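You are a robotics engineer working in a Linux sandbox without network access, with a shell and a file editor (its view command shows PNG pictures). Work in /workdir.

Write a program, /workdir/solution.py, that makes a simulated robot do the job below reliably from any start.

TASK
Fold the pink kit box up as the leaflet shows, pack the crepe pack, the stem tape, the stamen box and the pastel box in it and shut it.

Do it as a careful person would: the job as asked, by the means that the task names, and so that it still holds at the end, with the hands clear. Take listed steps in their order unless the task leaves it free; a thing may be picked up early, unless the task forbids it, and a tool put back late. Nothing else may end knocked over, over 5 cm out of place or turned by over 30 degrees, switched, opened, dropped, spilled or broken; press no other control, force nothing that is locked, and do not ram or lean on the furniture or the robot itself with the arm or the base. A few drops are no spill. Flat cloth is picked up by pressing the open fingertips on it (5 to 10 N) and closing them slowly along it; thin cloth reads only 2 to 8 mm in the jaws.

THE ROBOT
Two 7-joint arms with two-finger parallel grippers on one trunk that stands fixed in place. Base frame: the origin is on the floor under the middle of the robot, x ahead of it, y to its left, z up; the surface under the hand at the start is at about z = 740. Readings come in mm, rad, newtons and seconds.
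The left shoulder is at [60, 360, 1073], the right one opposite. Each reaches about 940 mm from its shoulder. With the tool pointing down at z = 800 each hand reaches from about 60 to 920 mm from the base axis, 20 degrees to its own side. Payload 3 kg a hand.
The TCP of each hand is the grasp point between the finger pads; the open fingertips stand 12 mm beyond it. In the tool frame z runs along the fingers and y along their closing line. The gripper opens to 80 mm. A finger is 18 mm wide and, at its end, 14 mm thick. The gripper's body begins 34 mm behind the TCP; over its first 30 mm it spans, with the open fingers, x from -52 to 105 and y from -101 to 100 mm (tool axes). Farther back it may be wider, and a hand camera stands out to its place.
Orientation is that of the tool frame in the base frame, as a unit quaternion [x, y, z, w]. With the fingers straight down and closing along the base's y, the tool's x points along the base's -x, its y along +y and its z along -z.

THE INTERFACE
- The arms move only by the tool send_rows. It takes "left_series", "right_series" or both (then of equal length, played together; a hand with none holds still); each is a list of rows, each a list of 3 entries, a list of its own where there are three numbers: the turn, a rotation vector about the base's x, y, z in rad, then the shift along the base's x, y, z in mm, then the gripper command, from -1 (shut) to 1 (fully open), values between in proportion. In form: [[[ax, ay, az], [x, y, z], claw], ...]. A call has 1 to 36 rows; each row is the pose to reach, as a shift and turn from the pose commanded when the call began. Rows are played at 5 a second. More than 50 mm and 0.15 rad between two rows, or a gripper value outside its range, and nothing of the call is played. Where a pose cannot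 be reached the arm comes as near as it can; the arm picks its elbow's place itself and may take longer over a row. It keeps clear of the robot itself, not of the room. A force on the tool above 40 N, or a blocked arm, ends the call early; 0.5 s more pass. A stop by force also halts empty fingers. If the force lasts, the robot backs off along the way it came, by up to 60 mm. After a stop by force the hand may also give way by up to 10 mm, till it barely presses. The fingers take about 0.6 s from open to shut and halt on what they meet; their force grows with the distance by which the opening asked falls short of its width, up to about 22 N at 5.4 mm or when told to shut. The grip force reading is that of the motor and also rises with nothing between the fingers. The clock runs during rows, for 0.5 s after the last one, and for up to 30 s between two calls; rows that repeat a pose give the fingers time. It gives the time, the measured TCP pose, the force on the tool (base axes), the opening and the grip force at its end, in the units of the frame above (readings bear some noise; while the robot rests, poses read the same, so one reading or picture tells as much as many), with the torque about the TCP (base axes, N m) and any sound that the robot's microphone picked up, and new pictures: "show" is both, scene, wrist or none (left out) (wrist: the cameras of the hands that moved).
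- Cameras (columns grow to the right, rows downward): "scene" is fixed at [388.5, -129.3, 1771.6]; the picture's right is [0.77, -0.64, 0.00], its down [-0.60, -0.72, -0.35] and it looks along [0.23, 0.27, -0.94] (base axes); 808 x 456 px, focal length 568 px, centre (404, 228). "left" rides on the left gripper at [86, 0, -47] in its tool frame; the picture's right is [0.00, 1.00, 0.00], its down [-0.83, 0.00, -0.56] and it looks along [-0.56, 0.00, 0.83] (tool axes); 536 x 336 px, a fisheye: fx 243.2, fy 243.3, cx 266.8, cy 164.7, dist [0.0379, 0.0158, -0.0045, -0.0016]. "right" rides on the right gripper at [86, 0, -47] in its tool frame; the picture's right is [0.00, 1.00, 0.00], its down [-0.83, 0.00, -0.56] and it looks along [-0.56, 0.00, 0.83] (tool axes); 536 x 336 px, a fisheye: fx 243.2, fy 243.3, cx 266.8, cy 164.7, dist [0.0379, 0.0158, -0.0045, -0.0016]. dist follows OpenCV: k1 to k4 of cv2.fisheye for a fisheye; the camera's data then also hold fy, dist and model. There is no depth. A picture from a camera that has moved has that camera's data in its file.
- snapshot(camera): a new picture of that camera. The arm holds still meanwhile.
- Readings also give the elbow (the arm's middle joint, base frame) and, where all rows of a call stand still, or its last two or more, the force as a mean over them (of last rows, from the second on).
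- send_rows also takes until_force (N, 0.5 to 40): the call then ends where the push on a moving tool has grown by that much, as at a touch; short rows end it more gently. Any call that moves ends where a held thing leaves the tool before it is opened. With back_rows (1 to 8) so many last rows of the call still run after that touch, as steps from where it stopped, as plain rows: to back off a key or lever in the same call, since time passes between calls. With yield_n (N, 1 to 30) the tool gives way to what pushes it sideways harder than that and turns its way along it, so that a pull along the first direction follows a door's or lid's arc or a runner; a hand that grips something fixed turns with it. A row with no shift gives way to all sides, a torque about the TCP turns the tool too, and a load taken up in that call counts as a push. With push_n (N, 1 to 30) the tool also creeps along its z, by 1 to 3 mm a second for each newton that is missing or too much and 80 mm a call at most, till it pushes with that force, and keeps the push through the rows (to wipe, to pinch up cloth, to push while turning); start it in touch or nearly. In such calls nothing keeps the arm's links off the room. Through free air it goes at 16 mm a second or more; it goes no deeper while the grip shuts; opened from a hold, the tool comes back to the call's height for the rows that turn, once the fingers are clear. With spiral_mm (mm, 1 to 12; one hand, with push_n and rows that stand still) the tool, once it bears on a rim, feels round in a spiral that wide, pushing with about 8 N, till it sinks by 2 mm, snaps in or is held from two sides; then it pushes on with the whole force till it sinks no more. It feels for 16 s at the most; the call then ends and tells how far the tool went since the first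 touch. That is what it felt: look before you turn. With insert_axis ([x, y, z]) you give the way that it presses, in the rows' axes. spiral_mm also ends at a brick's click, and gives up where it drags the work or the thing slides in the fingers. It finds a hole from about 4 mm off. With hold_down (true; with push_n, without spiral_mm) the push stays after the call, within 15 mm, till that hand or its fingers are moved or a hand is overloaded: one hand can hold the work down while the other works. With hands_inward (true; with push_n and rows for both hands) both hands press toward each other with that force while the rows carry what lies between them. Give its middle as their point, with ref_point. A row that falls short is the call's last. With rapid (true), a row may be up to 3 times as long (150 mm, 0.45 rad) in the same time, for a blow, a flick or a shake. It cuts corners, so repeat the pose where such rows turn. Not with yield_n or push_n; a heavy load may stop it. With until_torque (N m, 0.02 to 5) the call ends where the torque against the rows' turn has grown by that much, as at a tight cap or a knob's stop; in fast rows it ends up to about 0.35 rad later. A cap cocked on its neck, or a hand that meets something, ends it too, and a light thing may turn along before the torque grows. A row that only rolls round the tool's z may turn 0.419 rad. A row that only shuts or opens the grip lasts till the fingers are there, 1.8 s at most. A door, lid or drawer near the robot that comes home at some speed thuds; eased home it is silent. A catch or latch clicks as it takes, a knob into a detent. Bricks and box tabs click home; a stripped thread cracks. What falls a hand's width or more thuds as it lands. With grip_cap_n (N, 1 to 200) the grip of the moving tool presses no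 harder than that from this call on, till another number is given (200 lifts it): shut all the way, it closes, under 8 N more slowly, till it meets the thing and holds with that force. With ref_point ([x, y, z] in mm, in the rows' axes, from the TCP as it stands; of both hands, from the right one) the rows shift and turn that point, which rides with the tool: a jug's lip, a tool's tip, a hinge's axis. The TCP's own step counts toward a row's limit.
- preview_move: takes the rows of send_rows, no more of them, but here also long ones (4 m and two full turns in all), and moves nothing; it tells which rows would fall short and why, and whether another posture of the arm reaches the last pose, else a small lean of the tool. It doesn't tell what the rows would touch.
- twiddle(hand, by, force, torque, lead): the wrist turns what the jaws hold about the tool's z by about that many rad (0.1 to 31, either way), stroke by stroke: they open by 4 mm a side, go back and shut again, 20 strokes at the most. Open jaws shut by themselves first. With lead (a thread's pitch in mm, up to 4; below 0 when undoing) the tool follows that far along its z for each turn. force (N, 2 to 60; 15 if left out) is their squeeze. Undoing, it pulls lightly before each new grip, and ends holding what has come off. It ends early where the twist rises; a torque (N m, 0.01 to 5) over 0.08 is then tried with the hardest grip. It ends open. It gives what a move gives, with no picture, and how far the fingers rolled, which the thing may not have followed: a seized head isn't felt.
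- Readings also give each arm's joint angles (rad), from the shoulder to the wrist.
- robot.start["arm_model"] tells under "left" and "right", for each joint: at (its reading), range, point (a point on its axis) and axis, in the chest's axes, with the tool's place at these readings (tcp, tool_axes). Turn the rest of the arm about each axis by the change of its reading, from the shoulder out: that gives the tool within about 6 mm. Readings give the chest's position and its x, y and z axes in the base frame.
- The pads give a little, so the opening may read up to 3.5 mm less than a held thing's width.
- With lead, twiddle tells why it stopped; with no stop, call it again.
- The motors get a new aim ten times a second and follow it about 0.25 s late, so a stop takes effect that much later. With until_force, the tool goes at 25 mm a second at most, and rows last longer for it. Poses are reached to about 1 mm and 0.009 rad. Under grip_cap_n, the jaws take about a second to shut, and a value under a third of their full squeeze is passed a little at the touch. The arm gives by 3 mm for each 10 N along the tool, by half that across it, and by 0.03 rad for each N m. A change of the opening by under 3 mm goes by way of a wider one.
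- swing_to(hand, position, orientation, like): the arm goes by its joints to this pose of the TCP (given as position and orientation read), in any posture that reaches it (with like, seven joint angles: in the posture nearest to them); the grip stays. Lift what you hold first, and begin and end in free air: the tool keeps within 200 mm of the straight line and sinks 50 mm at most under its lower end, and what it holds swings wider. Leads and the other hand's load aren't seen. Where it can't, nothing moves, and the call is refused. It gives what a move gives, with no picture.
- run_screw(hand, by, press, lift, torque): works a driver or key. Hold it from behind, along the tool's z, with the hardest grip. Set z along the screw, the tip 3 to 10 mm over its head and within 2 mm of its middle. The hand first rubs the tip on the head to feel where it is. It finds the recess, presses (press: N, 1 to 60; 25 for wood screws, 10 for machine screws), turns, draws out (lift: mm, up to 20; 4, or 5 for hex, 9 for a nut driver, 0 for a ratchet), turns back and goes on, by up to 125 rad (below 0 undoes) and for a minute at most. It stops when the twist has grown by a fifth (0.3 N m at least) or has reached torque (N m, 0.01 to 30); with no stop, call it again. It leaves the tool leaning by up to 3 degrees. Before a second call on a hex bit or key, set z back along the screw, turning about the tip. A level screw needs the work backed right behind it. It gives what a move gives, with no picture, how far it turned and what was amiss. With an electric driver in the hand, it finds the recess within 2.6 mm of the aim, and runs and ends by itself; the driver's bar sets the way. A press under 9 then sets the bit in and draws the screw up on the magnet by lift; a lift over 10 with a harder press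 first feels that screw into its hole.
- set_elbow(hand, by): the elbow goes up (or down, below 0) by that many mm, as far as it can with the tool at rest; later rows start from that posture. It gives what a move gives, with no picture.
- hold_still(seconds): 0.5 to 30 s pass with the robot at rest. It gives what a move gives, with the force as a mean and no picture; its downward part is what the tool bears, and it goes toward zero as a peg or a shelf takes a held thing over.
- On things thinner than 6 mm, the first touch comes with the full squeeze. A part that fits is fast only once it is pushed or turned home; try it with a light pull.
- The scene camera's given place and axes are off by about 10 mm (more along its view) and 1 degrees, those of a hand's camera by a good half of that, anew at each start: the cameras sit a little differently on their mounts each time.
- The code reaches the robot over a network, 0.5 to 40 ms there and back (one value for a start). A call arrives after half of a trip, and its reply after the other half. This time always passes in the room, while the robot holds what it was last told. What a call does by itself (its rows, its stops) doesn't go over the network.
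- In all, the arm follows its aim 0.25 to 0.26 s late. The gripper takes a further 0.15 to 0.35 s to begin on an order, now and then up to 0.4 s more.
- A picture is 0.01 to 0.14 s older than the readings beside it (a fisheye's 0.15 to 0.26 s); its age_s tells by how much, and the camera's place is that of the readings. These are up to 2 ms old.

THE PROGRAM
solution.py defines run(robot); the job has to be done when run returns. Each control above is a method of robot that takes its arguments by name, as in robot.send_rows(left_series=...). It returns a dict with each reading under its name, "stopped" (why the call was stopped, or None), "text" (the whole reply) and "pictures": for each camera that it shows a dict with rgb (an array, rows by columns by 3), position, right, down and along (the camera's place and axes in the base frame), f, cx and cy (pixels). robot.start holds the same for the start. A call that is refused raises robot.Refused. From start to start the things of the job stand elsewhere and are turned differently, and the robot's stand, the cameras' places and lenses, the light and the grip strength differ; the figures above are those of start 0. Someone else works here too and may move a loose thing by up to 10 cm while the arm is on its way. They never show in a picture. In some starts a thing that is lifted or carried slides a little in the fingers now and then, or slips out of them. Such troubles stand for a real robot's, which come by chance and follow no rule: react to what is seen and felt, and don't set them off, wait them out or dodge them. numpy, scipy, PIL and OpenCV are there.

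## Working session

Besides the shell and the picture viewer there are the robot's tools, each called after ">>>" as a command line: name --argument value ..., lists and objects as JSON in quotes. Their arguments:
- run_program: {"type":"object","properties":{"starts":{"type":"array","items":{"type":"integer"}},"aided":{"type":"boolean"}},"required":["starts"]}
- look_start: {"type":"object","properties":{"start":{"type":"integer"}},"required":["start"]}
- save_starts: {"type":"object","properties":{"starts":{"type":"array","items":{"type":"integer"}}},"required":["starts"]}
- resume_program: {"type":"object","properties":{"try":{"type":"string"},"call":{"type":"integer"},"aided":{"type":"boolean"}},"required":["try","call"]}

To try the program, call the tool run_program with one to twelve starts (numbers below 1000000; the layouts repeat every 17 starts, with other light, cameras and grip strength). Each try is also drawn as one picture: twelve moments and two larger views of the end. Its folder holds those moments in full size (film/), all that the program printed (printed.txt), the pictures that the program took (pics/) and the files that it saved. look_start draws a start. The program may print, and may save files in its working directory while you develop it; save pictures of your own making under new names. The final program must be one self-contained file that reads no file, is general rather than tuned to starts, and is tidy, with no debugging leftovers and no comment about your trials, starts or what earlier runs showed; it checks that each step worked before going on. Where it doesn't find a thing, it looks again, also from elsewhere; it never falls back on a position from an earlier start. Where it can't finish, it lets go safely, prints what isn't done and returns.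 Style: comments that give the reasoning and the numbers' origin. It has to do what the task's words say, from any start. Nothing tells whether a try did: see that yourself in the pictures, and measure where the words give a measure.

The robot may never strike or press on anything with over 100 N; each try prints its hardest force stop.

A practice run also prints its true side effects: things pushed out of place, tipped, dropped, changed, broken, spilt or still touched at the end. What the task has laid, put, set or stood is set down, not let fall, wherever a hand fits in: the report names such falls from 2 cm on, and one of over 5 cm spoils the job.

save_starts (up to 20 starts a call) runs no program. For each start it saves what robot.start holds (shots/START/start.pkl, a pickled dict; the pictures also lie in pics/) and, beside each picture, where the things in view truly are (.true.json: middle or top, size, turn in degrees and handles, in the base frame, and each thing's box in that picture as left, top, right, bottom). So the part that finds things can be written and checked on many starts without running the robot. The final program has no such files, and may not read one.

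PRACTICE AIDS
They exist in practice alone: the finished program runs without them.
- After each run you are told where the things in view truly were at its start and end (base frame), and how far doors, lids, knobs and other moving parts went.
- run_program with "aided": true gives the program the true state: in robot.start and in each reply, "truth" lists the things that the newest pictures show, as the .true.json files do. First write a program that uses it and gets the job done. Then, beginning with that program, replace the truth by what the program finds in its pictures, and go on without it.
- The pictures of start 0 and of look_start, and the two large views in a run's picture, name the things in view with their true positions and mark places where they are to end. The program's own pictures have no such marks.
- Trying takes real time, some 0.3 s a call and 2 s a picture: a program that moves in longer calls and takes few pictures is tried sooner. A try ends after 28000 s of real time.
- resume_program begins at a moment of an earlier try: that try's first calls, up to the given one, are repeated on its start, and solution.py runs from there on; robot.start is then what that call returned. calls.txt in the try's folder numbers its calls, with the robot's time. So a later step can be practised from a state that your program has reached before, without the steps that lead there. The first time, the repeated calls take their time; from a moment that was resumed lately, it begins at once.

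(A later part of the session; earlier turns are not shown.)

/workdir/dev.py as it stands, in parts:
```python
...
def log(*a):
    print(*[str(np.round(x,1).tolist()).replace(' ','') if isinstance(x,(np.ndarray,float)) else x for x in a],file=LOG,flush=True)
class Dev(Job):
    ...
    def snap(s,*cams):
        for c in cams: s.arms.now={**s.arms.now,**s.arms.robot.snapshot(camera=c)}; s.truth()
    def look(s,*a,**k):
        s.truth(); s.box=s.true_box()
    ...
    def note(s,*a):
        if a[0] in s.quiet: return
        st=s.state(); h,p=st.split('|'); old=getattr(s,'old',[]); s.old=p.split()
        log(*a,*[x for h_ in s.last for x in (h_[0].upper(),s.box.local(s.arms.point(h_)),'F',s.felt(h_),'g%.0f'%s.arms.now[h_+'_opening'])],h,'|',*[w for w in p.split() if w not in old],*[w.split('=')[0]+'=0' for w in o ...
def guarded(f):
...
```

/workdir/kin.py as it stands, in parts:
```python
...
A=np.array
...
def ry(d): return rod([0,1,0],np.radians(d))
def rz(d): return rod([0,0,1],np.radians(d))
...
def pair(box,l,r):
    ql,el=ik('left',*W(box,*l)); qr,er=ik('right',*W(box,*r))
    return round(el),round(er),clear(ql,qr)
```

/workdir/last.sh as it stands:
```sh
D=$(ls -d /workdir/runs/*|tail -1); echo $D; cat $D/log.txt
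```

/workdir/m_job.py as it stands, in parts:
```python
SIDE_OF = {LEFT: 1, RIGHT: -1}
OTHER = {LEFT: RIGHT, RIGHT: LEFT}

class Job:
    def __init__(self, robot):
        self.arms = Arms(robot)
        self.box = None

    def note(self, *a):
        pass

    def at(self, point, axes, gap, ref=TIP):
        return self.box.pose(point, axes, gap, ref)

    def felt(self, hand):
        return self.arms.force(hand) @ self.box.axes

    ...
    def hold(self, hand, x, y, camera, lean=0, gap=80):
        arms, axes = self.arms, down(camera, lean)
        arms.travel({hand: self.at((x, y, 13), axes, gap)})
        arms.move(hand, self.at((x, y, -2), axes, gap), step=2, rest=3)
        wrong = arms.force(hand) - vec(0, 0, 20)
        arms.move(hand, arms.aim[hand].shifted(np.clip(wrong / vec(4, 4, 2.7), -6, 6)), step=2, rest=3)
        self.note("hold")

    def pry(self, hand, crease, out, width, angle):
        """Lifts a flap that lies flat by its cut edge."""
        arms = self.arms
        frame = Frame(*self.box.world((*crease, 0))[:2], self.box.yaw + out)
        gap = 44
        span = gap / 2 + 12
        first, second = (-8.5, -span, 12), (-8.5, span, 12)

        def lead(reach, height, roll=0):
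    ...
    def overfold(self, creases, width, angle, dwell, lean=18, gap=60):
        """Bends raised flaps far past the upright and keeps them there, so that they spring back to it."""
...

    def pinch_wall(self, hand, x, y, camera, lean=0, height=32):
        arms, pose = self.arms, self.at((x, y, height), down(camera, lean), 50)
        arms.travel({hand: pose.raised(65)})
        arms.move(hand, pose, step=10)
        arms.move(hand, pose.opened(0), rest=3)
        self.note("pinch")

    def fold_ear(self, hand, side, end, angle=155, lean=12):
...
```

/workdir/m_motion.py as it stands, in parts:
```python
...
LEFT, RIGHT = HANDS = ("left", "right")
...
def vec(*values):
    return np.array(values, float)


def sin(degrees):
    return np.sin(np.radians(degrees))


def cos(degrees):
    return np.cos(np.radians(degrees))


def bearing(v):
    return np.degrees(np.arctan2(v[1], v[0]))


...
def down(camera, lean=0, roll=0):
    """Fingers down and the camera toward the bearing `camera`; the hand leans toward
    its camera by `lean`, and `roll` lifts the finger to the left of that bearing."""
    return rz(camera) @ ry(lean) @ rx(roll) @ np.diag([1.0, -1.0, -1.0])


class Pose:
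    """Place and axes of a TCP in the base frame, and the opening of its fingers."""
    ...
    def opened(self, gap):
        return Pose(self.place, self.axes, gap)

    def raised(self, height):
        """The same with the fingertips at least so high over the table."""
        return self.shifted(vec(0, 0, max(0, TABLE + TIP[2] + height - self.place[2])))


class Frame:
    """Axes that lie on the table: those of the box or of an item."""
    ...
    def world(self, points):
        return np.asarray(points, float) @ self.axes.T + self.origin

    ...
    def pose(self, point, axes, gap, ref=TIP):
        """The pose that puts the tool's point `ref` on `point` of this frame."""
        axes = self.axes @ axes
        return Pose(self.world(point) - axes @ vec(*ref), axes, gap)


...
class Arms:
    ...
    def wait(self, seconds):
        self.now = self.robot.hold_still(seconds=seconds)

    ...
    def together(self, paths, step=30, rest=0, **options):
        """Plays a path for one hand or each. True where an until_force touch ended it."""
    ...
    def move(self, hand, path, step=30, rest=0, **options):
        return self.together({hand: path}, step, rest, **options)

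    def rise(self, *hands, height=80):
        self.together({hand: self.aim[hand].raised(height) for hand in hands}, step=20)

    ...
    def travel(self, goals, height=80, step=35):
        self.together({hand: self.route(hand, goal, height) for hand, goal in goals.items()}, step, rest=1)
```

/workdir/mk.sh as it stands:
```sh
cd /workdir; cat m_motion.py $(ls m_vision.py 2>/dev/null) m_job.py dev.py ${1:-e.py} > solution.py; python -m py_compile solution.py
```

>>> resume_program --try "016_start2" --call 49 --aided true

```text
start 2: the program ran to its end; ended at 217 s after 33 calls; force stops 0; side effects: kit box right side is still touched; picture: runs/017_start2/film.png
truly, at the start (base frame, mm): pink kit box middle [605.0, 191.0, 741.0], turned 32.0 degrees; crepe pack middle [509.0, -184.0, 748.0], turned 84.0 degrees; pink kit box inside top [605.0, 192.0, 743.0], turned 32.0 degrees; stem tape middle [750.0, -182.0, 748.0], turned 102.0 degrees; stamen box middle [574.0, -74.0, 748.0], turned 16.0 degrees; pastel box middle [734.0, -47.0, 748.0], turned 77.0 degrees; pink kit box left back ear middle [450.0, 218.0, 741.0], turned to 0.0 degrees (shut 90.0, open 0.0); pink kit box left side middle [506.0, 128.0, 741.0], turned to 0.0 degrees (shut 90.0, open 0.0); pink kit box back wall middle [548.0, 281.0, 741.0], turned to -0.0 degrees (shut 90.0, open 0.0); pink kit box left lid wing middle [402.0, 313.0, 741.0], turned to 0.0 degrees (shut 90.0, open 0.0); pink kit box lid middle [494.0, 368.0, 741.0], turned to 0.0 degrees (shut 90.0, open 0.0); pink kit box left front ear middle [564.0, 37.0, 741.0], turned to -0.0 degrees (shut 90.0, open 0.0); pink kit box front wall middle [663.0, 100.0, 741.0], turned to -0.0 degrees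 (shut 90.0, open 0.0); pink kit box right back ear middle [647.0, 344.0, 741.0], turned to 0.0 degrees (shut 90.0, open 0.0); pink kit box right side middle [704.0, 253.0, 741.0], turned to 0.0 degrees (shut 90.0, open 0.0); pink kit box wall top middle [678.0, 76.0, 741.0], turned to -0.0 degrees (shut 90.0, open 0.0)
truly, at the end (base frame, mm): pink kit box middle [558.0, 319.0, 741.0], turned 114.0 degrees; crepe pack middle [509.0, -184.0, 748.0], turned 84.0 degrees; pink kit box inside top [556.0, 319.0, 743.0], turned 114.0 degrees; stem tape middle [750.0, -182.0, 748.0], turned 102.0 degrees; stamen box middle [574.0, -74.0, 748.0], turned 16.0 degrees; pastel box middle [734.0, -47.0, 748.0], turned 77.0 degrees; pink kit box right side middle [520.0, 402.0, 767.0], turned to 91.5 degrees (shut 90.0, open 0.0); pink kit box left side middle [600.0, 226.0, 765.0], turned to 64.2 degrees (shut 90.0, open 0.0); pink kit box left front ear middle [698.0, 269.0, 764.0], turned to -1.4 degrees (shut 90.0, open 0.0); pink kit box right back ear middle [423.0, 359.0, 767.0], turned to -1.3 degrees (shut 90.0, open 0.0); pink kit box right front ear middle [618.0, 447.0, 767.0], turned to -2.0 degrees (shut 90.0, open 0.0); pink kit box back wall middle [460.0, 275.0, 741.0], turned to 0.1 degrees (shut 90.0, open 0.0); pink kit box left back ear middle [509.0, 211.0, 776.0], turned to 67.7 degrees (shut 90.0, open 0.0); pink kit box front wall middle [655.0, 363.0, 742.0], turned to 0.7 degrees (shut 90.0, open 0.0); pink kit box wall top middle [682.0, 375.0, 742.0], turned to 0.9 degrees (shut 90.0, open 0.0); pink kit box inner wall middle [708.0, 387.0, 744.0], turned to 1.0 degrees (shut 90.0, open 0.0)
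truly, parts that move: pink kit box left back ear turns from 90 (shut) to 0 (open) degrees: 0 at the start, -0.1 to 67.7 on the way, 67.7 at the end; pink kit box left side turns from 90 (shut) to 0 (open) degrees: 0 at the start, 0 to 116.6 on the way, 64.2 at the end; pink kit box back wall turns from 90 (shut) to 0 (open) degrees: -0 at the start, -10.8 to 1.5 on the way, 0.1 at the end; pink kit box left lid wing turns from 90 (shut) to 0 (open) degrees: 0 at the start, 0 to 1.3 on the way, 1.3 at the end; pink kit box lid turns from 90 (shut) to 0 (open) degrees: 0 at the start, 0 to 8.8 on the way, 2.8 at the end; pink kit box left front ear turns from 90 (shut) to 0 (open) degrees: -0 at the start, -3 to 0.3 on the way, -1.4 at the end; pink kit box front wall turns from 90 (shut) to 0 (open) degrees: -0 at the start, -0 to 2.5 on the way, 0.7 at the end; pink kit box right back ear turns from 90 (shut) to 0 (open) degrees: 0 at the start, -30.4 to 18.8 on the way, -1.3 at the end
```

```bash
cd /workdir; sh last.sh
```

```text
/workdir/runs/017_start2
over L [70.2,-1.3,31.7] F [9.2,1.7,15.8] g59 R [-68.5,-0.5,26.9] F [-4.1,-1.1,2.8] g60 521 265 741 96 0 | ls=115 rbe=-18 rfe=-17 rs=145
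dwell L [68.6,-1.3,29.4] F [4.1,-1.0,8.0] g59 R [-68.3,-0.2,26.5] F [-3.4,-0.4,2.4] g60 521 265 741 96 0 | ls=116 rbe=-30 rfe=-30 rs=149
free L [135.7,1.2,46.2] F [-1.6,-0.0,5.6] g60 R [-136.1,-0.7,41.6] F [0.3,-0.1,0.1] g60 522 308 741 101 0 | ls=68 rbe=-15 rfe=-15 rs=118
pinch R [-90.5,-0.2,32.9] F [0.1,0.4,2.2] g3 523 308 741 101 0 | ls=90 rfe=-14 rs=88
ear L [68.7,55.0,33.1] F [14.5,12.7,6.7] g0 560 280 745 84 2 | bw=-11 fw=2 lfe=-2 ls=117 l=8 rbe=18 rlw=1 rs=124
ear free L [60.4,100.3,66.0] F [7.2,3.4,1.5] g0 533 297 763 100 12 | bw=-9 lfe=-3 ls=107 l=9 rs=120
ear L [64.6,-51.8,36.5] F [-1.5,-4.2,7.6] g0 513 306 741 109 0 | iw=1 lfe=-1 ls=89 rbe=-6 rfe=-6 rs=139 bw=0 fw=0
ear free L [59.4,-98.1,66.2] F [0.3,0.6,0.1] g0 528 308 742 101 0 | ls=90 rbe=-1 rfe=-2 rs=89
open R [-92.1,4.9,78.7] F [-0.2,0.0,0.5] g50 527 308 741 101 0 | ls=69
pinch L [91.2,0.3,32.7] F [-0.0,-0.1,0.3] g3 528 308 741 101 0 | rs=90
ear R [-68.3,52.9,33.4] F [-13.0,10.9,7.5] g0 550 349 745 119 2 | bw=-10 fw=2 lbe=31 llw=1 ls=109 l=8 rs=125
ear free R [-58.1,99.3,64.1] F [-0.8,2.1,-0.2] g0 533 330 760 101 12 | bw=2 fw=1 lbe=41 ls=91 l=3 rs=124
TROUBLE R [-122.9,-106.9,32.6] F [-0.3,1.2,-0.3] g0 558 319 741 114 0 | lbe=68 ls=64 rs=92 bw=0 fw=0
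['right hand out of reach, approached as far as the arm can: row 2 (row 2: the arm is stretched; short by 7.0 mm and 0.0 rad)'] [-0.4,0.3,0.3,2.5,-0.3,0.3,0.4] [0.6,1.5,0.4,0.4,-0.3,1.1,-1.0]
olution.py", line 162, in move
    return self.together({hand: path}, step, rest, **options)
           ~~~~~~~~~~~~~^^^^^^^^^^^^^^^^^^^^^^^^^^^^^^^^^^^^^
  File "solution.py", line 330, in t
    try: return tg(paths,*a,**k)
                ~~^^^^^^^^^^^^^^
  File "solution.py", line 157, in together
    raise Trouble(stopped or "a pose is out of the arm's reach")
<run_path>.Trouble: a pose is out of the arm's reach
```

```bash
cd /workdir; cat > e.py <<'EOF'
@guarded
def run(robot):
    j=Dev(robot); a=j.arms
    a.travel({LEFT:j.at((160,0,80),down(0),60),RIGHT:j.at((-55,0,80),down(180,5),80)})
    j.hold(RIGHT,-55,0,180,5)
    j.overfold({LEFT:((91.5,0),0)},51.5,150,15,lean=25); j.look()
    a.travel({RIGHT:j.at((-160,0,80),down(180),60),LEFT:j.at((55,0,80),down(0,5),80)}); j.look()
    j.hold(LEFT,55,0,0,5); j.snap('right')
    j.overfold({RIGHT:((-91.5,0),180)},51.5,150,15,lean=25); j.look(); a.rise(*HANDS)
    for h,s in SIDE_OF.items():
        a.travel({h:j.at((s*130,0,80),down(90-90*s,12),0),OTHER[h]:j.at((-s*110,0,80),down(90),50)}); j.look()
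        j.pinch_wall(OTHER[h],-s*91.5,0,90); j.look()
        for e in (1,-1): j.fold_ear(h,s,e)
        j.snap('scene')
        a.move(OTHER[h],a.aim[OTHER[h]].opened(50),rest=2); a.rise(OTHER[h]); j.look(); j.note('open')
    j.snap('left','right')
EOF
sh mk.sh
```

```text
(no output)
```

>>> resume_program --try "016_start2" --call 49 --aided true

```text
start 2: the program ran to its end; ended at 265 s after 56 calls; force stops 0; side effects: none; picture: runs/018_start2/film.png
truly, at the start (base frame, mm): pink kit box middle [605.0, 191.0, 741.0], turned 32.0 degrees; crepe pack middle [509.0, -184.0, 748.0], turned 84.0 degrees; pink kit box inside top [605.0, 192.0, 743.0], turned 32.0 degrees; stem tape middle [750.0, -182.0, 748.0], turned 102.0 degrees; stamen box middle [574.0, -74.0, 748.0], turned 16.0 degrees; pastel box middle [734.0, -47.0, 748.0], turned 77.0 degrees; pink kit box left back ear middle [450.0, 218.0, 741.0], turned to 0.0 degrees (shut 90.0, open 0.0); pink kit box left side middle [506.0, 128.0, 741.0], turned to 0.0 degrees (shut 90.0, open 0.0); pink kit box back wall middle [548.0, 281.0, 741.0], turned to -0.0 degrees (shut 90.0, open 0.0); pink kit box left lid wing middle [402.0, 313.0, 741.0], turned to 0.0 degrees (shut 90.0, open 0.0); pink kit box lid middle [494.0, 368.0, 741.0], turned to 0.0 degrees (shut 90.0, open 0.0); pink kit box left front ear middle [564.0, 37.0, 741.0], turned to -0.0 degrees (shut 90.0, open 0.0); pink kit box front wall middle [663.0, 100.0, 741.0], turned to -0.0 degrees (shut 90.0, open 0.0); pink kit box right back ear middle [647.0, 344.0, 741.0], turned to 0.0 degrees (shut 90.0, open 0.0); pink kit box right side middle [704.0, 253.0, 741.0], turned to 0.0 degrees (shut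 90.0, open 0.0); pink kit box wall top middle [678.0, 76.0, 741.0], turned to -0.0 degrees (shut 90.0, open 0.0)
truly, at the end (base frame, mm): pink kit box middle [536.0, 269.0, 742.0], turned 96.0 degrees; pink kit box inside top [534.0, 269.0, 743.0], turned 96.0 degrees; stem tape middle [750.0, -182.0, 748.0], turned 102.0 degrees; pastel box middle [734.0, -47.0, 748.0], turned 77.0 degrees; pink kit box left front ear middle [653.0, 185.0, 767.0], turned to -6.5 degrees (shut 90.0, open 0.0); pink kit box right side middle [526.0, 362.0, 767.0], turned to 86.2 degrees (shut 90.0, open 0.0); pink kit box left side middle [546.0, 177.0, 767.0], turned to 86.5 degrees (shut 90.0, open 0.0); pink kit box front wall middle [643.0, 281.0, 742.0], turned to 0.4 degrees (shut 90.0, open 0.0); pink kit box right back ear middle [420.0, 351.0, 767.0], turned to -0.1 degrees (shut 90.0, open 0.0); pink kit box wall top middle [671.0, 284.0, 742.0], turned to 0.9 degrees (shut 90.0, open 0.0); pink kit box inner wall middle [700.0, 287.0, 743.0], turned to 1.1 degrees (shut 90.0, open 0.0); pink kit box right front ear middle [633.0, 374.0, 767.0], turned to -1.6 degrees (shut 90.0, open 0.0); pink kit box back wall middle [429.0, 258.0, 742.0], turned to -0.0 degrees (shut 90.0, open 0.0); pink kit box left back ear middle [440.0, 166.0, 767.0], turned to 1.5 degrees (shut 90.0, open 0.0); pink kit box right lid wing middle [313.0, 353.0, 742.0], turned to 1.3 degrees (shut 90.0, open 0.0); pink kit box lid middle [328.0, 247.0, 741.0], turned to 0.0 degrees (shut 90.0, open 0.0)
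truly, parts that move: pink kit box left back ear turns from 90 (shut) to 0 (open) degrees: 0 at the start, -25.4 to 17.7 on the way, 1.5 at the end; pink kit box left side turns from 90 (shut) to 0 (open) degrees: 0 at the start, 0 to 145.3 on the way, 86.5 at the end; pink kit box back wall turns from 90 (shut) to 0 (open) degrees: -0 at the start, -10.8 to 0.6 on the way, -0 at the end; pink kit box left lid wing turns from 90 (shut) to 0 (open) degrees: 0 at the start, 0 to 1.4 on the way, 1.4 at the end; pink kit box lid turns from 90 (shut) to 0 (open) degrees: 0 at the start, 0 to 8.9 on the way, 0 at the end; pink kit box left front ear turns from 90 (shut) to 0 (open) degrees: -0 at the start, -25.4 to 0.2 on the way, -6.5 at the end; pink kit box front wall turns from 90 (shut) to 0 (open) degrees: -0 at the start, -0 to 2.7 on the way, 0.4 at the end; pink kit box right back ear turns from 90 (shut) to 0 (open) degrees: 0 at the start, -23 to 17.8 on the way, -0.1 at the end
```

```bash
cd /workdir; sh last.sh
```

```text
/workdir/runs/018_start2
hold R [-54.3,-1.2,3.8] F [-1.0,1.4,14.9] g80 523 246 741 96 0 | ls=21 rs=20
over L [66.6,-0.5,24.7] F [6.6,0.8,9.0] g60 523 245 741 96 0 | rbe=-18 rfe=-18 rs=143
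dwell L [65.5,-0.4,24.1] F [4.8,-0.4,6.8] g60 523 245 741 96 0 | rbe=-23 rfe=-23 rs=144
free L [134.4,-0.2,44.0] F [0.1,-0.0,-0.3] g60 523 245 741 96 0 | rbe=-10 rfe=-10 rs=86
hold L [54.6,-0.6,3.4] F [-0.4,3.7,19.2] g80 523 245 741 96 0 |
over R [-66.1,-0.4,23.4] F [-9.6,4.4,9.0] g60 524 246 741 96 0 | lbe=-20 lfe=-20 ls=144
dwell R [-65.1,-0.9,22.6] F [-6.4,2.3,6.3] g60 524 246 741 96 0 | lbe=-25 lfe=-25 ls=145
free R [-134.2,1.1,42.5] F [-0.0,0.2,-0.1] g60 524 246 741 96 0 | lbe=-12 lfe=-12 ls=87
pinch R [-91.1,-0.6,31.0] F [0.0,-0.0,0.2] g3 523 247 742 96 0 | ls=90
ear L [69.5,54.2,33.6] F [16.8,11.6,5.1] g0 557 218 745 78 3 | bw=-11 fw=3 ls=116 l=8 rbe=18 rs=125
ear free L [61.2,100.5,66.0] F [6.4,4.8,1.4] g0 532 239 763 95 12 | bw=-10 ls=105 l=9 rbe=17 rs=122
ear L [64.4,-52.4,37.1] F [-1.7,-3.9,8.0] g0 512 246 741 105 0 | iw=1 ls=90 rbe=-4 rfe=-6 rs=138 bw=0 fw=0
ear free L [59.0,-98.7,66.6] F [0.2,-0.5,1.4] g0 527 247 742 96 0 | rfe=-2 rs=86 rbe=0
open R [-91.4,4.6,78.4] F [0.2,-0.2,-0.8] g50 527 247 742 96 0 | ls=87
pinch L [91.1,0.4,32.5] F [-0.1,0.1,0.1] g3 528 246 742 96 0 | ls=86 rs=90
ear R [-65.9,51.9,32.6] F [-6.7,6.0,3.4] g0 551 287 744 112 2 | bw=-9 fw=2 lbe=18 llw=1 ls=120 l=7 rfe=-3 rs=130
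ear free R [-59.3,99.5,62.9] F [-0.8,0.6,-1.1] g0 534 277 751 97 6 | fw=1 lbe=10 ls=96 l=1 rfe=-2 rs=133 bw=0
ear R [-65.9,-49.5,31.4] F [-1.0,0.3,0.1] g0 534 276 741 96 0 | lbe=2 lfe=-6 ls=102 rs=127 fw=0
ear free R [-60.0,-97.9,66.1] F [1.5,0.2,0.0] g0 535 275 741 97 0 | ls=87 rs=126
open L [70.9,11.2,80.6] F [-0.5,1.0,-0.4] g50 536 269 742 96 0 | ls=86 rs=86
```

```bash
cd /workdir
cat > k1.py <<'EOF'
from kin import *
T=lambda az,t: rz(az)@ry(t)@down(0)
box=(520,250,95)
for s in (1,-1):
  for en in (1,-1):
    for nm,hold in (('mid',((-s*91.5,0,33),T(90,0))),('far',((-s*91.5,-en*55,33),T(-en*90,8))),('far2',((-s*91.5,-en*55,33),T(en*90,-10))),('base',((-s*55,-en*20,3),T(90+90*s,5))),('flat',((-s*40,-en*160,3),T(90+90*s,15)))):
      out=[]
      for e in (-10,50,100,155):
        al=A([-s*np.sin(np.radians(e)),en*np.cos(np.radians(e)),0])
        w=(A([s*91.5,en*78.2,35])+35*al,T(np.degrees(np.arctan2(-al[1],-al[0])),8))
        r=pair(box,*((w,hold) if s>0 else (hold,w))); out.append((r[0]+r[1],r[2][0]))
      print(s,en,nm,out)
EOF
python k1.py
```

```text
1 1 mid [(0, 36), (0, -9), (0, -29), (0, -28)]
1 1 far [(0, 77), (0, 37), (0, 4), (0, 5)]
1 1 far2 [(0, 79), (0, 43), (0, 10), (0, 11)]
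1 1 base [(0, 33), (0, -9), (0, -34), (0, -40)]
1 1 flat [(25, 114), (25, 85), (25, 55), (25, 54)]
1 -1 mid [(0, 31), (0, -7), (0, -8), (0, 7)]
1 -1 far [(0, 44), (0, 30), (0, 29), (0, 30)]
1 -1 far2 [(0, 48), (0, 35), (0, 34), (0, 35)]
1 -1 base [(0, 13), (0, -18), (0, -19), (0, -8)]
1 -1 flat [(0, 96), (0, 93), (0, 96), (0, 92)]
-1 1 mid [(0, 21), (0, -3), (0, 15), (0, 19)]
-1 1 far [(0, 36), (0, 34), (0, 31), (0, 32)]
-1 1 far2 [(0, 41), (0, 39), (0, 36), (0, 36)]
-1 1 base [(0, -15), (0, -22), (0, -26), (0, -23)]
-1 1 flat [(0, 85), (0, 86), (0, 88), (0, 88)]
-1 -1 mid [(0, 34), (0, -3), (0, 10), (0, 13)]
-1 -1 far [(2, 51), (2, 40), (2, 34), (2, 36)]
-1 -1 far2 [(0, 61), (0, 51), (0, 46), (0, 48)]
-1 -1 base [(0, -11), (0, -24), (0, -27), (0, -21)]
-1 -1 flat [(0, 17), (0, 5), (0, -2), (0, 1)]
```

```bash
cd /workdir; python - <<'EOF'
s=open('m_job.py').read()
s=s[:s.index('    def pinch_wall')]+'''    def pinch(self, poses):
        """Comes down over standing panels with open fingers and shuts them on the card."""
        arms = self.arms
        arms.travel({hand: pose.raised(70) for hand, pose in poses.items()})
        arms.together(poses, step=10)
        arms.together({hand: pose.opened(0) for hand, pose in poses.items()}, rest=3)
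        self.note("pinch")

    def let_go(self, gaps):
        arms = self.arms
        arms.together({hand: arms.aim[hand].opened(gap) for hand, gap in gaps.items()}, rest=1)
        arms.rise(*gaps)

    def fold_ear(self, hand, end, angle=150):
        arms, side = self.arms, SIDE_OF[hand]

        def grip(a, gap=0):
            along, wall = vec(-side * sin(a), end * cos(a), 0), ry(4 * side)
            return self.at(vec(side * 91.5, end * 78.2, 0) + wall @ (35 * along + vec(0, 0, 35)),
                           wall @ down(bearing(-along), 8), gap)
        self.pinch({hand: grip(-6, 44), OTHER[hand]: self.at((-side * 91.5, -end * 55, 33), down(end * 90, -10), 40)})
        arms.move(hand, [grip(a) for a in np.linspace(0, angle, 11)], step=14, rest=3)
        self.note("ear")
        arms.wait(8)
        arms.move(hand, [grip(a) for a in np.linspace(angle, 90, 5)], step=14, rest=3)
        self.note("back", 100*vec(*arms.now[hand + "_wrist_torque"]))
        self.let_go({LEFT: 40, RIGHT: 40})
        self.note("ear free")
'''
open('m_job.py','w').write(s)
EOF
grep -n "" runs/018_start2/calls.txt | sed -n '66,76p'
cat > e.py <<'EOF'
@guarded
def run(robot):
    j=Dev(robot); a=j.arms
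    for h,e in ((LEFT,1),(RIGHT,-1),(LEFT,-1),(RIGHT,1)):
        j.look(); j.fold_ear(h,e); j.snap('left','right')
    j.snap('scene')
EOF
sh mk.sh
```

```text
66:66 177.6 s hold_still
67:67 180.8 s send_rows
68:68 181.7 s send_rows
69:69 183.2 s send_rows
70:70 186.8 s send_rows
71:71 188.5 s send_rows
72:72 189.9 s send_rows
73:73 191.8 s send_rows
74:74 194.2 s send_rows
75:75 198.6 s send_rows
76:76 203.1 s hold_still
```

>>> resume_program --try "018_start2" --call 69 --aided true

```text
start 2: the program ran to its end; ended at 291 s after 41 calls; force stops 0; side effects: none; picture: runs/019_start2/film.png
truly, at the start (base frame, mm): pink kit box middle [605.0, 191.0, 741.0], turned 32.0 degrees; crepe pack middle [509.0, -184.0, 748.0], turned 84.0 degrees; pink kit box inside top [605.0, 192.0, 743.0], turned 32.0 degrees; stem tape middle [750.0, -182.0, 748.0], turned 102.0 degrees; stamen box middle [574.0, -74.0, 748.0], turned 16.0 degrees; pastel box middle [734.0, -47.0, 748.0], turned 77.0 degrees; pink kit box left back ear middle [450.0, 218.0, 741.0], turned to 0.0 degrees (shut 90.0, open 0.0); pink kit box left side middle [506.0, 128.0, 741.0], turned to 0.0 degrees (shut 90.0, open 0.0); pink kit box back wall middle [548.0, 281.0, 741.0], turned to -0.0 degrees (shut 90.0, open 0.0); pink kit box left lid wing middle [402.0, 313.0, 741.0], turned to 0.0 degrees (shut 90.0, open 0.0); pink kit box lid middle [494.0, 368.0, 741.0], turned to 0.0 degrees (shut 90.0, open 0.0); pink kit box left front ear middle [564.0, 37.0, 741.0], turned to -0.0 degrees (shut 90.0, open 0.0); pink kit box front wall middle [663.0, 100.0, 741.0], turned to -0.0 degrees (shut 90.0, open 0.0); pink kit box right back ear middle [647.0, 344.0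, 741.0], turned to 0.0 degrees (shut 90.0, open 0.0); pink kit box right side middle [704.0, 253.0, 741.0], turned to 0.0 degrees (shut 90.0, open 0.0); pink kit box wall top middle [678.0, 76.0, 741.0], turned to -0.0 degrees (shut 90.0, open 0.0)
truly, at the end (base frame, mm): pink kit box middle [524.0, 246.0, 741.0], turned 96.0 degrees; pink kit box inside top [522.0, 246.0, 743.0], turned 96.0 degrees; stem tape middle [750.0, -182.0, 748.0], turned 102.0 degrees; pastel box middle [734.0, -47.0, 748.0], turned 77.0 degrees; pink kit box left back ear middle [451.0, 173.0, 769.0], turned to 86.8 degrees (shut 90.0, open 0.0); pink kit box right front ear middle [596.0, 317.0, 769.0], turned to 87.0 degrees (shut 90.0, open 0.0); pink kit box right side middle [514.0, 338.0, 767.0], turned to 86.7 degrees (shut 90.0, open 0.0); pink kit box left side middle [533.0, 153.0, 767.0], turned to 85.3 degrees (shut 90.0, open 0.0); pink kit box back wall middle [417.0, 235.0, 742.0], turned to 0.0 degrees (shut 90.0, open 0.0); pink kit box front wall middle [630.0, 257.0, 742.0], turned to 0.1 degrees (shut 90.0, open 0.0); pink kit box right back ear middle [436.0, 302.0, 769.0], turned to 83.1 degrees (shut 90.0, open 0.0); pink kit box wall top middle [659.0, 260.0, 742.0], turned to 0.2 degrees (shut 90.0, open 0.0); pink kit box inner wall middle [687.0, 263.0, 742.0], turned to -0.0 degrees (shut 90.0, open 0.0); pink kit box left lid wing middle [323.0, 118.0, 742.0], turned to 0.2 degrees (shut 90.0, open 0.0); pink kit box left front ear middle [609.0, 190.0, 769.0], turned to 87.7 degrees (shut 90.0, open 0.0); pink kit box lid middle [316.0, 224.0, 742.0], turned to -0.0 degrees (shut 90.0, open 0.0)
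truly, parts that move: pink kit box left back ear turns from 90 (shut) to 0 (open) degrees: 0 at the start, -25.4 to 146.2 on the way, 86.8 at the end; pink kit box left side turns from 90 (shut) to 0 (open) degrees: 0 at the start, 0 to 145.3 on the way, 85.3 at the end; pink kit box back wall turns from 90 (shut) to 0 (open) degrees: -0 at the start, -0.2 to 0.2 on the way, 0 at the end; pink kit box left lid wing turns from 90 (shut) to 0 (open) degrees: 0 at the start, 0 to 0.2 on the way, 0.2 at the end; pink kit box lid turns from 90 (shut) to 0 (open) degrees: 0 at the start, -0.1 to 0.1 on the way, -0 at the end; pink kit box left front ear turns from 90 (shut) to 0 (open) degrees: -0 at the start, -25.4 to 147.8 on the way, 87.7 at the end; pink kit box front wall turns from 90 (shut) to 0 (open) degrees: -0 at the start, -0 to 0.2 on the way, 0.1 at the end; pink kit box right back ear turns from 90 (shut) to 0 (open) degrees: 0 at the start, -23 to 140.6 on the way, 83.1 at the end
```

```bash
cd /workdir; sh last.sh
```

```text
/workdir/runs/019_start2
pinch L [97.8,111.2,33.3] F [-1.4,-0.6,0.3] g3 R [-91.8,-55.9,33.1] F [1.5,0.7,-0.0] g3 523 246 742 96 0 | lbe=-12 lfe=-12 ls=89 rbe=-6 rfe=-10 rs=85
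ear L [74.1,50.3,36.5] F [-1.4,8.8,5.4] g5 525 245 742 96 0 | rbe=140 rs=82
back [7.0,0.0,4.0] L [59.6,77.5,37.3] F [1.5,1.9,0.1] g2 524 245 742 96 0 | ls=90 rbe=90 rs=84
ear free L [60.2,76.9,79.1] F [-0.5,-0.0,0.1] g40 R [-90.9,-56.1,81.5] F [-0.5,0.2,0.0] g40 523 245 742 96 0 | ls=87 rbe=83
pinch R [-97.7,-113.7,34.7] F [1.1,0.5,0.2] g2 L [92.3,54.0,32.1] F [-1.0,-0.5,0.2] g3 523 246 741 96 0 | lfe=-6 ls=85 rs=90
ear R [-77.3,-49.1,37.3] F [2.8,-1.5,1.5] g3 524 245 741 96 0 | lfe=148 ls=82 rs=89
back [-1.0,-1.0,-4.0] R [-60.0,-78.4,38.5] F [1.3,0.2,3.0] g2 524 245 742 96 0 | lfe=90 ls=84 rs=90
ear free L [91.2,53.6,79.9] F [-0.5,-0.1,-0.2] g40 R [-59.2,-78.3,78.7] F [-0.3,-0.4,-0.2] g40 523 246 741 96 0 | lfe=88 rs=86
pinch L [97.7,-113.8,34.5] F [-0.6,0.8,0.2] g2 R [-92.3,54.3,33.8] F [0.8,-0.8,0.0] g3 523 246 742 96 0 | ls=89 rfe=-6 rs=85
ear L [76.3,-49.6,36.9] F [-1.9,1.1,3.0] g3 523 246 742 95 0 | rfe=146 rs=83
back [6.0,3.0,5.0] L [59.0,-79.3,38.4] F [-2.2,2.1,5.2] g2 524 246 742 96 0 | rfe=89 rs=84
ear free L [60.3,-78.6,78.9] F [-0.0,-0.2,0.4] g41 R [-92.2,54.7,80.6] F [-0.1,-1.1,-0.5] g40 523 246 742 96 0 | ls=87 rfe=87
pinch R [-98.1,112.0,34.8] F [-0.3,-0.3,0.1] g3 L [91.1,-55.5,32.0] F [-0.1,0.2,0.1] g3 524 246 742 96 0 | lbe=-6 ls=86 rs=90
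ear R [-76.2,48.6,37.2] F [-0.3,2.3,2.9] g3 525 246 742 96 0 | lbe=146 ls=84
back [-8.0,-1.0,-3.0] R [-60.1,77.6,38.3] F [-0.5,0.3,2.1] g2 524 246 742 96 0 | lbe=90 ls=85
ear free L [91.5,-56.0,79.2] F [-0.6,-0.5,-0.5] g40 R [-59.6,76.9,79.7] F [0.3,-0.3,-1.1] g40 524 246 741 96 0 | lbe=87 rs=87
```

```bash
cd /workdir; python - <<'EOF'
s=open('m_job.py').read()
a=s.index('    def pry(');b=s.index('    def pinch(')
s=s[:a]+'''    def flank(self, flap, reach, height, lean=0, swivel=0, roll=0, finger=0):
        """The pose with the flanks of both fingertips toward a flap."""
        frame = Frame(*self.box.world((*flap.crease, 0))[:2], self.box.yaw + flap.out)
        aside = finger * (flap.gap / 2 + 12)
        pose = frame.pose((reach, aside, height), down(swivel, lean, roll), flap.gap, (-8.5, -aside, 12))
        return Pose(pose.place, pose.axes @ rz(180 * flap.camera_in), pose.gap)

    def push_on(self, hand, flap):
        return self.felt(hand) @ rz(flap.out)

    def pry(self, hand, flap, angle=50):
        """Lifts a flap that lies flat by its cut edge."""
        arms, width = self.arms, flap.width
        roll = np.degrees(6.5 / (flap.gap + 24))
        arms.travel({hand: self.flank(flap, width + 5, 9, swivel=4, finger=1)})
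        arms.move(hand, self.flank(flap, width + 5, -1.5, swivel=4, finger=1), step=1.5, rest=1)
        reach = width - 3.5
        for _ in range(4):
            arms.move(hand, self.flank(flap, reach, -1.5, swivel=4, finger=1), step=0.7, rest=3)
            force = self.push_on(hand, flap)
            push = force[0] - 0.4 * force[2]
            self.note("push")
            if push > 6:
                break
            reach -= (9.5 - push) / 3
        arms.move(hand, self.flank(flap, reach - 0.5, 7.5, swivel=4, roll=roll, finger=1), step=1.5, rest=1)
        self.note("up")
        arms.move(hand, [self.flank(flap, reach - 0.5, 1, swivel=-4, roll=roll, finger=-1)]
                  + [self.flank(flap, (reach + 2) * cos(a), width * sin(a) - 7, swivel=-4 * (a < 25), finger=-1)
                     for a in np.linspace(15, angle, 6)], step=3, rest=3)
        self.note("top")
        push = self.push_on(hand, flap)[0]
        arms.move(hand, self.flank(flap, width + 8, width * sin(angle) - 4), step=8)
        return push > 1.2

    def overfold(self, hand, flap, angle, dwell, lean):
        """Bends a raised flap far past the upright and keeps it there, so that it springs back to it."""
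        arms, width, radius = self.arms, flap.width, flap.width - 10
        way = [(width + 6, 7, 0), (width - 3, 7, 0)]
        way += [(width * cos(a) + 1.5, width * sin(a) - 10, lean * (a - 30) / 60) for a in (40, 60)]
        way += [(radius * cos(a) + 1.5 * sin(a), 1.5 + radius * sin(a) - 1.5 * cos(a) + flap.roll * a / 180, lean * min(1, (a - 30) / 60))
                for a in np.linspace(75, angle, 8)]
        path = [self.flank(flap, *point) for point in way]
        arms.travel({hand: path[0]})
        for i in (4,6,8,10): arms.move(hand, path[i-2 if i>4 else 0:i], step=6, rest=1); self.note("way")
        arms.move(hand, path[10:], step=6, rest=3)
        self.note("over")
        arms.wait(dwell)
        arms.move(hand, path[:4:-1] + [self.flank(flap, width + 6, radius + 5, lean)], step=8, rest=2)
        self.note("free")

'''+s[b:]
s=s.replace('''

class Job:''','''

class Flap:
    def __init__(self, crease, out, width, gap=50, camera_in=False, roll=0):
        self.crease, self.out, self.width, self.gap, self.camera_in, self.roll = crease, out, width, gap, camera_in, roll


INNER = Flap((0, -136), -90, 52, 36, True, 7)
FRONT = Flap((0, -81.5), -90, 57, 60, True)


class Job:''')
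s=s.replace("angle=150):","angle=147):").replace("35 * along","41 * along")
s+='''
    def raise_front(self):
        arms = self.arms
        arms.travel({LEFT: self.flank(FRONT, 68, 3.5, 8)}, height=0)
        for a in (0, 15, 30, 45, 60, 75, 90):
            reach = np.interp(a, [0, 15, 45, 75, 90], [55, 53, 38.5, 14, 1.5])
            arms.move(LEFT, self.flank(FRONT, reach, np.clip(51 * sin(a) - 6, 3.5, 40), 8), step=4, rest=3)
            self.note("front", a)
        arms.wait(15)
        arms.move(LEFT, self.flank(FRONT, 50, 40, 8), step=8, rest=1)
        self.note("front free")
'''
open('m_job.py','w').write(s)
EOF
tail -1 runs/019_start2/calls.txt
cat > e.py <<'EOF'
@guarded
def run(robot):
    j=Dev(robot); a=j.arms
    a.travel({LEFT:j.at((0,-190,80),down(90),36),RIGHT:j.at((-60,115,80),down(90,15),80)}); j.snap('left','right')
    j.hold(RIGHT,0,115,90,15)
    j.pry(LEFT,INNER,60); j.note('rest')
    j.overfold(LEFT,INNER,170,15,0); j.snap('left')
    j.raise_front(); j.snap('left','scene')
EOF
sh mk.sh
```

```text
110 291.2 s snapshot
```

>>> resume_program --try "019_start2" --call 110 --aided true

```text
start 2: the program ran to its end; ended at 388 s after 34 calls; force stops 0; side effects: kit box back is still touched; picture: runs/020_start2/film.png
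truly, at the start (base frame, mm): pink kit box middle [605.0, 191.0, 741.0], turned 32.0 degrees; crepe pack middle [509.0, -184.0, 748.0], turned 84.0 degrees; pink kit box inside top [605.0, 192.0, 743.0], turned 32.0 degrees; stem tape middle [750.0, -182.0, 748.0], turned 102.0 degrees; stamen box middle [574.0, -74.0, 748.0], turned 16.0 degrees; pastel box middle [734.0, -47.0, 748.0], turned 77.0 degrees; pink kit box left back ear middle [450.0, 218.0, 741.0], turned to 0.0 degrees (shut 90.0, open 0.0); pink kit box left side middle [506.0, 128.0, 741.0], turned to 0.0 degrees (shut 90.0, open 0.0); pink kit box back wall middle [548.0, 281.0, 741.0], turned to -0.0 degrees (shut 90.0, open 0.0); pink kit box left lid wing middle [402.0, 313.0, 741.0], turned to 0.0 degrees (shut 90.0, open 0.0); pink kit box lid middle [494.0, 368.0, 741.0], turned to 0.0 degrees (shut 90.0, open 0.0); pink kit box left front ear middle [564.0, 37.0, 741.0], turned to -0.0 degrees (shut 90.0, open 0.0); pink kit box front wall middle [663.0, 100.0, 741.0], turned to -0.0 degrees (shut 90.0, open 0.0); pink kit box right back ear middle [647.0, 344.0, 741.0], turned to 0.0 degrees (shut 90.0, open 0.0); pink kit box right side middle [704.0, 253.0, 741.0], turned to 0.0 degrees (shut 90.0, open 0.0); pink kit box wall top middle [678.0, 76.0, 741.0], turned to -0.0 degrees (shut 90.0, open 0.0)
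truly, at the end (base frame, mm): pink kit box middle [522.0, 247.0, 741.0], turned 96.0 degrees; pink kit box inside top [521.0, 247.0, 743.0], turned 96.0 degrees; stem tape middle [750.0, -182.0, 748.0], turned 102.0 degrees; stamen box middle [574.0, -74.0, 748.0], turned 16.0 degrees; pastel box middle [734.0, -47.0, 748.0], turned 77.0 degrees; pink kit box back wall middle [416.0, 236.0, 741.0], turned to -0.0 degrees (shut 90.0, open 0.0); pink kit box inner wall middle [650.0, 261.0, 777.0], turned to 3.8 degrees (shut 90.0, open 0.0); pink kit box wall top middle [654.0, 261.0, 749.0], turned to 89.5 degrees (shut 90.0, open 0.0); pink kit box front wall middle [629.0, 259.0, 743.0], turned to 4.3 degrees (shut 90.0, open 0.0); pink kit box right back ear middle [434.0, 303.0, 769.0], turned to 83.0 degrees (shut 90.0, open 0.0); pink kit box left back ear middle [450.0, 174.0, 769.0], turned to 86.6 degrees (shut 90.0, open 0.0); pink kit box left front ear middle [608.0, 191.0, 769.0], turned to 87.7 degrees (shut 90.0, open 0.0); pink kit box lid middle [314.0, 225.0, 742.0], turned to 0.2 degrees (shut 90.0, open 0.0); pink kit box right front ear middle [595.0, 319.0, 769.0], turned to 87.1 degrees (shut 90.0, open 0.0); pink kit box right lid wing middle [300.0, 331.0, 742.0], turned to 0.2 degrees (shut 90.0, open 0.0); pink kit box left lid wing middle [322.0, 119.0, 742.0], turned to 0.2 degrees (shut 90.0, open 0.0)
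truly, parts that move: pink kit box left back ear turns from 90 (shut) to 0 (open) degrees: 0 at the start, -11.7 to 146.2 on the way, 86.6 at the end; pink kit box left side turns from 90 (shut) to 0 (open) degrees: 0 at the start, 0 to 90.4 on the way, 85.2 at the end; pink kit box back wall turns from 90 (shut) to 0 (open) degrees: -0 at the start, -0.2 to 4.1 on the way, -0 at the end; pink kit box left lid wing turns from 90 (shut) to 0 (open) degrees: 0 at the start, 0 to 0.2 on the way, 0.2 at the end; pink kit box lid turns from 90 (shut) to 0 (open) degrees: 0 at the start, -0.1 to 0.2 on the way, 0.2 at the end; pink kit box left front ear turns from 90 (shut) to 0 (open) degrees: -0 at the start, -11.7 to 147.8 on the way, 87.7 at the end; pink kit box front wall turns from 90 (shut) to 0 (open) degrees: -0 at the start, -0 to 10.6 on the way, 4.3 at the end; pink kit box right back ear turns from 90 (shut) to 0 (open) degrees: 0 at the start, -10.1 to 140.6 on the way, 83 at the end
```

```bash
cd /workdir; sh last.sh
```

```text
/workdir/runs/020_start2
hold R [0.7,114.9,5.3] F [-3.5,2.3,16.7] g80 524 246 741 96 0 | lbe=87 lfe=88 ls=85 rbe=83 rfe=87 rs=87
push L [0.7,-199.0,0.3] F [0.3,-6.9,3.2] g36 524 246 741 96 0 |
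push L [2.1,-197.6,0.3] F [0.9,-10.1,0.9] g36 523 247 741 96 0 |
up L [2.4,-196.7,4.2] F [1.5,-7.4,0.2] g36 522 247 742 96 0 | fw=3 iw=1 wt=1
top L [0.2,-172.3,39.5] F [0.0,-5.9,3.5] g36 522 247 741 96 0 | iw=16 wt=42 fw=0
rest L [-0.5,-203.9,40.4] F [0.2,-0.2,0.1] g36 522 247 741 96 0 | iw=3 wt=18
way L [0.7,-174.2,36.8] F [-0.5,-5.1,2.5] g36 522 247 741 96 0 | fw=2 iw=13 wt=40
way L [0.4,-148.9,47.8] F [1.3,-2.8,3.0] g36 522 247 741 96 0 | fw=3 iw=14 wt=66
way L [0.7,-129.4,45.6] F [1.1,-3.6,1.3] g36 522 247 741 96 0 | fw=10 iw=12 wt=88
way L [0.8,-113.6,34.7] F [-0.3,-2.2,1.7] g36 522 247 741 96 0 | fw=7 wt=120
over L [0.8,-105.5,17.8] F [0.7,-3.0,2.3] g36 522 247 741 96 0 | iw=11 lfe=95 rfe=95 wt=148 fw=0
free L [1.3,-203.5,47.0] F [0.1,0.1,0.0] g36 522 247 741 96 0 | fw=1 iw=4 rfe=87 wt=89
front 0 L [0.2,-145.6,1.5] F [0.0,-0.4,0.4] g59 523 247 741 96 0 | lfe=88
front 15 L [1.1,-143.7,5.3] F [0.0,0.2,0.2] g59 523 247 741 96 0 |
front 30 L [0.2,-137.9,18.9] F [-0.2,-4.6,0.2] g59 522 247 745 96 2 | bw=2 fw=4 wt=103
front 45 L [0.3,-133.1,30.5] F [-0.9,-9.0,1.0] g59 522 247 747 96 4 | bw=4 fw=10 wt=122
front 60 L [-0.2,-117.1,36.1] F [0.7,-1.0,0.4] g60 522 247 741 96 0 | fw=9 iw=6 wt=118 bw=0
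front 75 L [0.0,-105.3,38.5] F [-0.1,-0.8,0.3] g60 522 247 741 96 0 | fw=10 wt=126
front 90 L [0.7,-92.8,38.9] F [0.3,-1.1,0.9] g60 522 247 741 96 0 | fw=11 lfe=89 rfe=89 wt=133
front free L [0.1,-140.7,38.9] F [-0.2,0.2,0.4] g60 522 247 741 96 0 | fw=4 iw=4 lfe=88 rfe=87 wt=90
```

```bash
cd /workdir; python - <<'EOF'
s=open('m_job.py').read()
s=s.replace('''        for i in (4,6,8,10): arms.move(hand, path[i-2 if i>4 else 0:i], step=6, rest=1); self.note("way")
        arms.move(hand, path[10:], step=6, rest=3)
''','''        arms.move(hand, path, step=6, rest=3)
''').replace("-90, 57, 60, True","-90, 52.5, 50, True")
s=s[:s.index('    def raise_front')]+'''    def roll_front(self):
        arms = self.arms

        def straddle(inward, height, roll, gap):
            return self.at((0, -81.5 + inward, height), down(0, 0, roll), gap, (0, gap / 2, 12))
        arms.travel({LEFT: straddle(-55, 26, 20, 80)}, height=100)
        arms.move(LEFT, [straddle(-30, 28, 20, 80), straddle(-15, 36, 25, 80), straddle(-1, 40, 32, 80)], step=5, rest=3)
        self.note("upright")
        arms.wait(10)
        arms.move(LEFT, straddle(-1, 40, 32, 60), rest=2)
        arms.move(LEFT, straddle(-1, 40, 32, 50), rest=2)
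        arms.move(LEFT, straddle(-1, 40, 32, 42), rest=3)
        self.note("narrow")
        for z, r in ((38, 18), (36, 9), (33, 0), (25, 0)):
            arms.move(LEFT, straddle(-1, z, r, 42), step=4, rest=3)
            self.note("press")
        self.snap("right")
        for gap in (36, 30, 24, 18, 12, 6, 0):
            arms.move(LEFT, straddle(-1, 22, 0, max(gap, 10)).opened(gap), rest=3)
            self.note("close")
'''
open('m_job.py','w').write(s)
s=open('dev.py').read()
s=s.replace("+'=' not in p])","+'=' not in p],*[l[:150] for l in s.arms.now['text'].split('\\n') if not l.startswith(('left','right','time','chest','truth','stop'))])")
open('dev.py','w').write(s)
EOF
sed -n '126,134p' runs/020_start2/calls.txt
cat > e.py <<'EOF'
@guarded
def run(robot):
    j=Dev(robot); a=j.arms
    j.pry(LEFT,FRONT,70); j.note('rest')
    j.roll_front(); log(a.now.keys()); j.snap('left'); j.let_go({LEFT:40}); j.note('end'); j.snap('left')
EOF
sh mk.sh
```

```text
126 329.5 s send_rows
127 331.1 s send_rows
128 332.6 s send_rows
129 334.5 s send_rows
130 350.1 s hold_still
131 355.0 s send_rows
132 355.0 s snapshot
133 356.8 s send_rows
134 358.7 s send_rows
```

>>> resume_program --try "020_start2" --call 132 --aided true

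```text
start 2: the program ran to its end; ended at 405 s after 18 calls; force stops 0; side effects: kit box front is still touched; kit box inner is still touched; kit box back is still touched; picture: runs/021_start2/film.png
truly, at the start (base frame, mm): pink kit box middle [605.0, 191.0, 741.0], turned 32.0 degrees; crepe pack middle [509.0, -184.0, 748.0], turned 84.0 degrees; pink kit box inside top [605.0, 192.0, 743.0], turned 32.0 degrees; stem tape middle [750.0, -182.0, 748.0], turned 102.0 degrees; stamen box middle [574.0, -74.0, 748.0], turned 16.0 degrees; pastel box middle [734.0, -47.0, 748.0], turned 77.0 degrees; pink kit box left back ear middle [450.0, 218.0, 741.0], turned to 0.0 degrees (shut 90.0, open 0.0); pink kit box left side middle [506.0, 128.0, 741.0], turned to 0.0 degrees (shut 90.0, open 0.0); pink kit box back wall middle [548.0, 281.0, 741.0], turned to -0.0 degrees (shut 90.0, open 0.0); pink kit box left lid wing middle [402.0, 313.0, 741.0], turned to 0.0 degrees (shut 90.0, open 0.0); pink kit box lid middle [494.0, 368.0, 741.0], turned to 0.0 degrees (shut 90.0, open 0.0); pink kit box left front ear middle [564.0, 37.0, 741.0], turned to -0.0 degrees (shut 90.0, open 0.0); pink kit box front wall middle [663.0, 100.0, 741.0], turned to -0.0 degrees (shut 90.0, open 0.0); pink kit box right back ear middle [647.0, 344.0, 741.0], turned to 0.0 degrees (shut 90.0, open 0.0); pink kit box right side middle [704.0, 253.0, 741.0], turned to 0.0 degrees (shut 90.0, open 0.0); pink kit box wall top middle [678.0, 76.0, 741.0], turned to -0.0 degrees (shut 90.0, open 0.0)
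truly, at the end (base frame, mm): pink kit box middle [524.0, 248.0, 741.0], turned 96.0 degrees; pink kit box inside top [522.0, 248.0, 743.0], turned 96.0 degrees; stem tape middle [750.0, -182.0, 748.0], turned 102.0 degrees; stamen box middle [574.0, -74.0, 748.0], turned 16.0 degrees; pastel box middle [734.0, -47.0, 748.0], turned 77.0 degrees; pink kit box inner wall middle [581.0, 255.0, 773.0], turned to 37.5 degrees (shut 90.0, open 0.0); pink kit box front wall middle [605.0, 257.0, 767.0], turned to 90.5 degrees (shut 90.0, open 0.0); pink kit box back wall middle [417.0, 236.0, 741.0], turned to -0.0 degrees (shut 90.0, open 0.0); pink kit box wall top middle [601.0, 257.0, 792.0], turned to 98.5 degrees (shut 90.0, open 0.0); pink kit box left front ear middle [608.0, 196.0, 766.0], turned to 91.8 degrees (shut 90.0, open 0.0); pink kit box right front ear middle [594.0, 318.0, 767.0], turned to 91.6 degrees (shut 90.0, open 0.0); pink kit box right back ear middle [436.0, 302.0, 767.0], turned to 82.9 degrees (shut 90.0, open 0.0); pink kit box left back ear middle [452.0, 177.0, 766.0], turned to 86.5 degrees (shut 90.0, open 0.0); pink kit box lid middle [316.0, 225.0, 741.0], turned to 0.0 degrees (shut 90.0, open 0.0); pink kit box left side middle [534.0, 158.0, 767.0], turned to 91.1 degrees (shut 90.0, open 0.0); pink kit box right side middle [514.0, 339.0, 767.0], turned to 90.8 degrees (shut 90.0, open 0.0)
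truly, parts that move: pink kit box left back ear turns from 90 (shut) to 0 (open) degrees: 0 at the start, 0 to 86.8 on the way, 86.5 at the end; pink kit box left side turns from 90 (shut) to 0 (open) degrees: 0 at the start, 0 to 91.1 on the way, 91.1 at the end; pink kit box back wall turns from 90 (shut) to 0 (open) degrees: -0 at the start, -0 to 3.7 on the way, -0 at the end; pink kit box left lid wing turns from 90 (shut) to 0 (open) degrees: 0 at the start, 0 to 0.2 on the way, 0.2 at the end; pink kit box lid turns from 90 (shut) to 0 (open) degrees: 0 at the start, 0 to 0.3 on the way, 0 at the end; pink kit box left front ear turns from 90 (shut) to 0 (open) degrees: -0 at the start, -0 to 96.5 on the way, 91.8 at the end; pink kit box front wall turns from 90 (shut) to 0 (open) degrees: -0 at the start, -0 to 90.6 on the way, 90.5 at the end; pink kit box right back ear turns from 90 (shut) to 0 (open) degrees: 0 at the start, 0 to 83.1 on the way, 82.9 at the end
```

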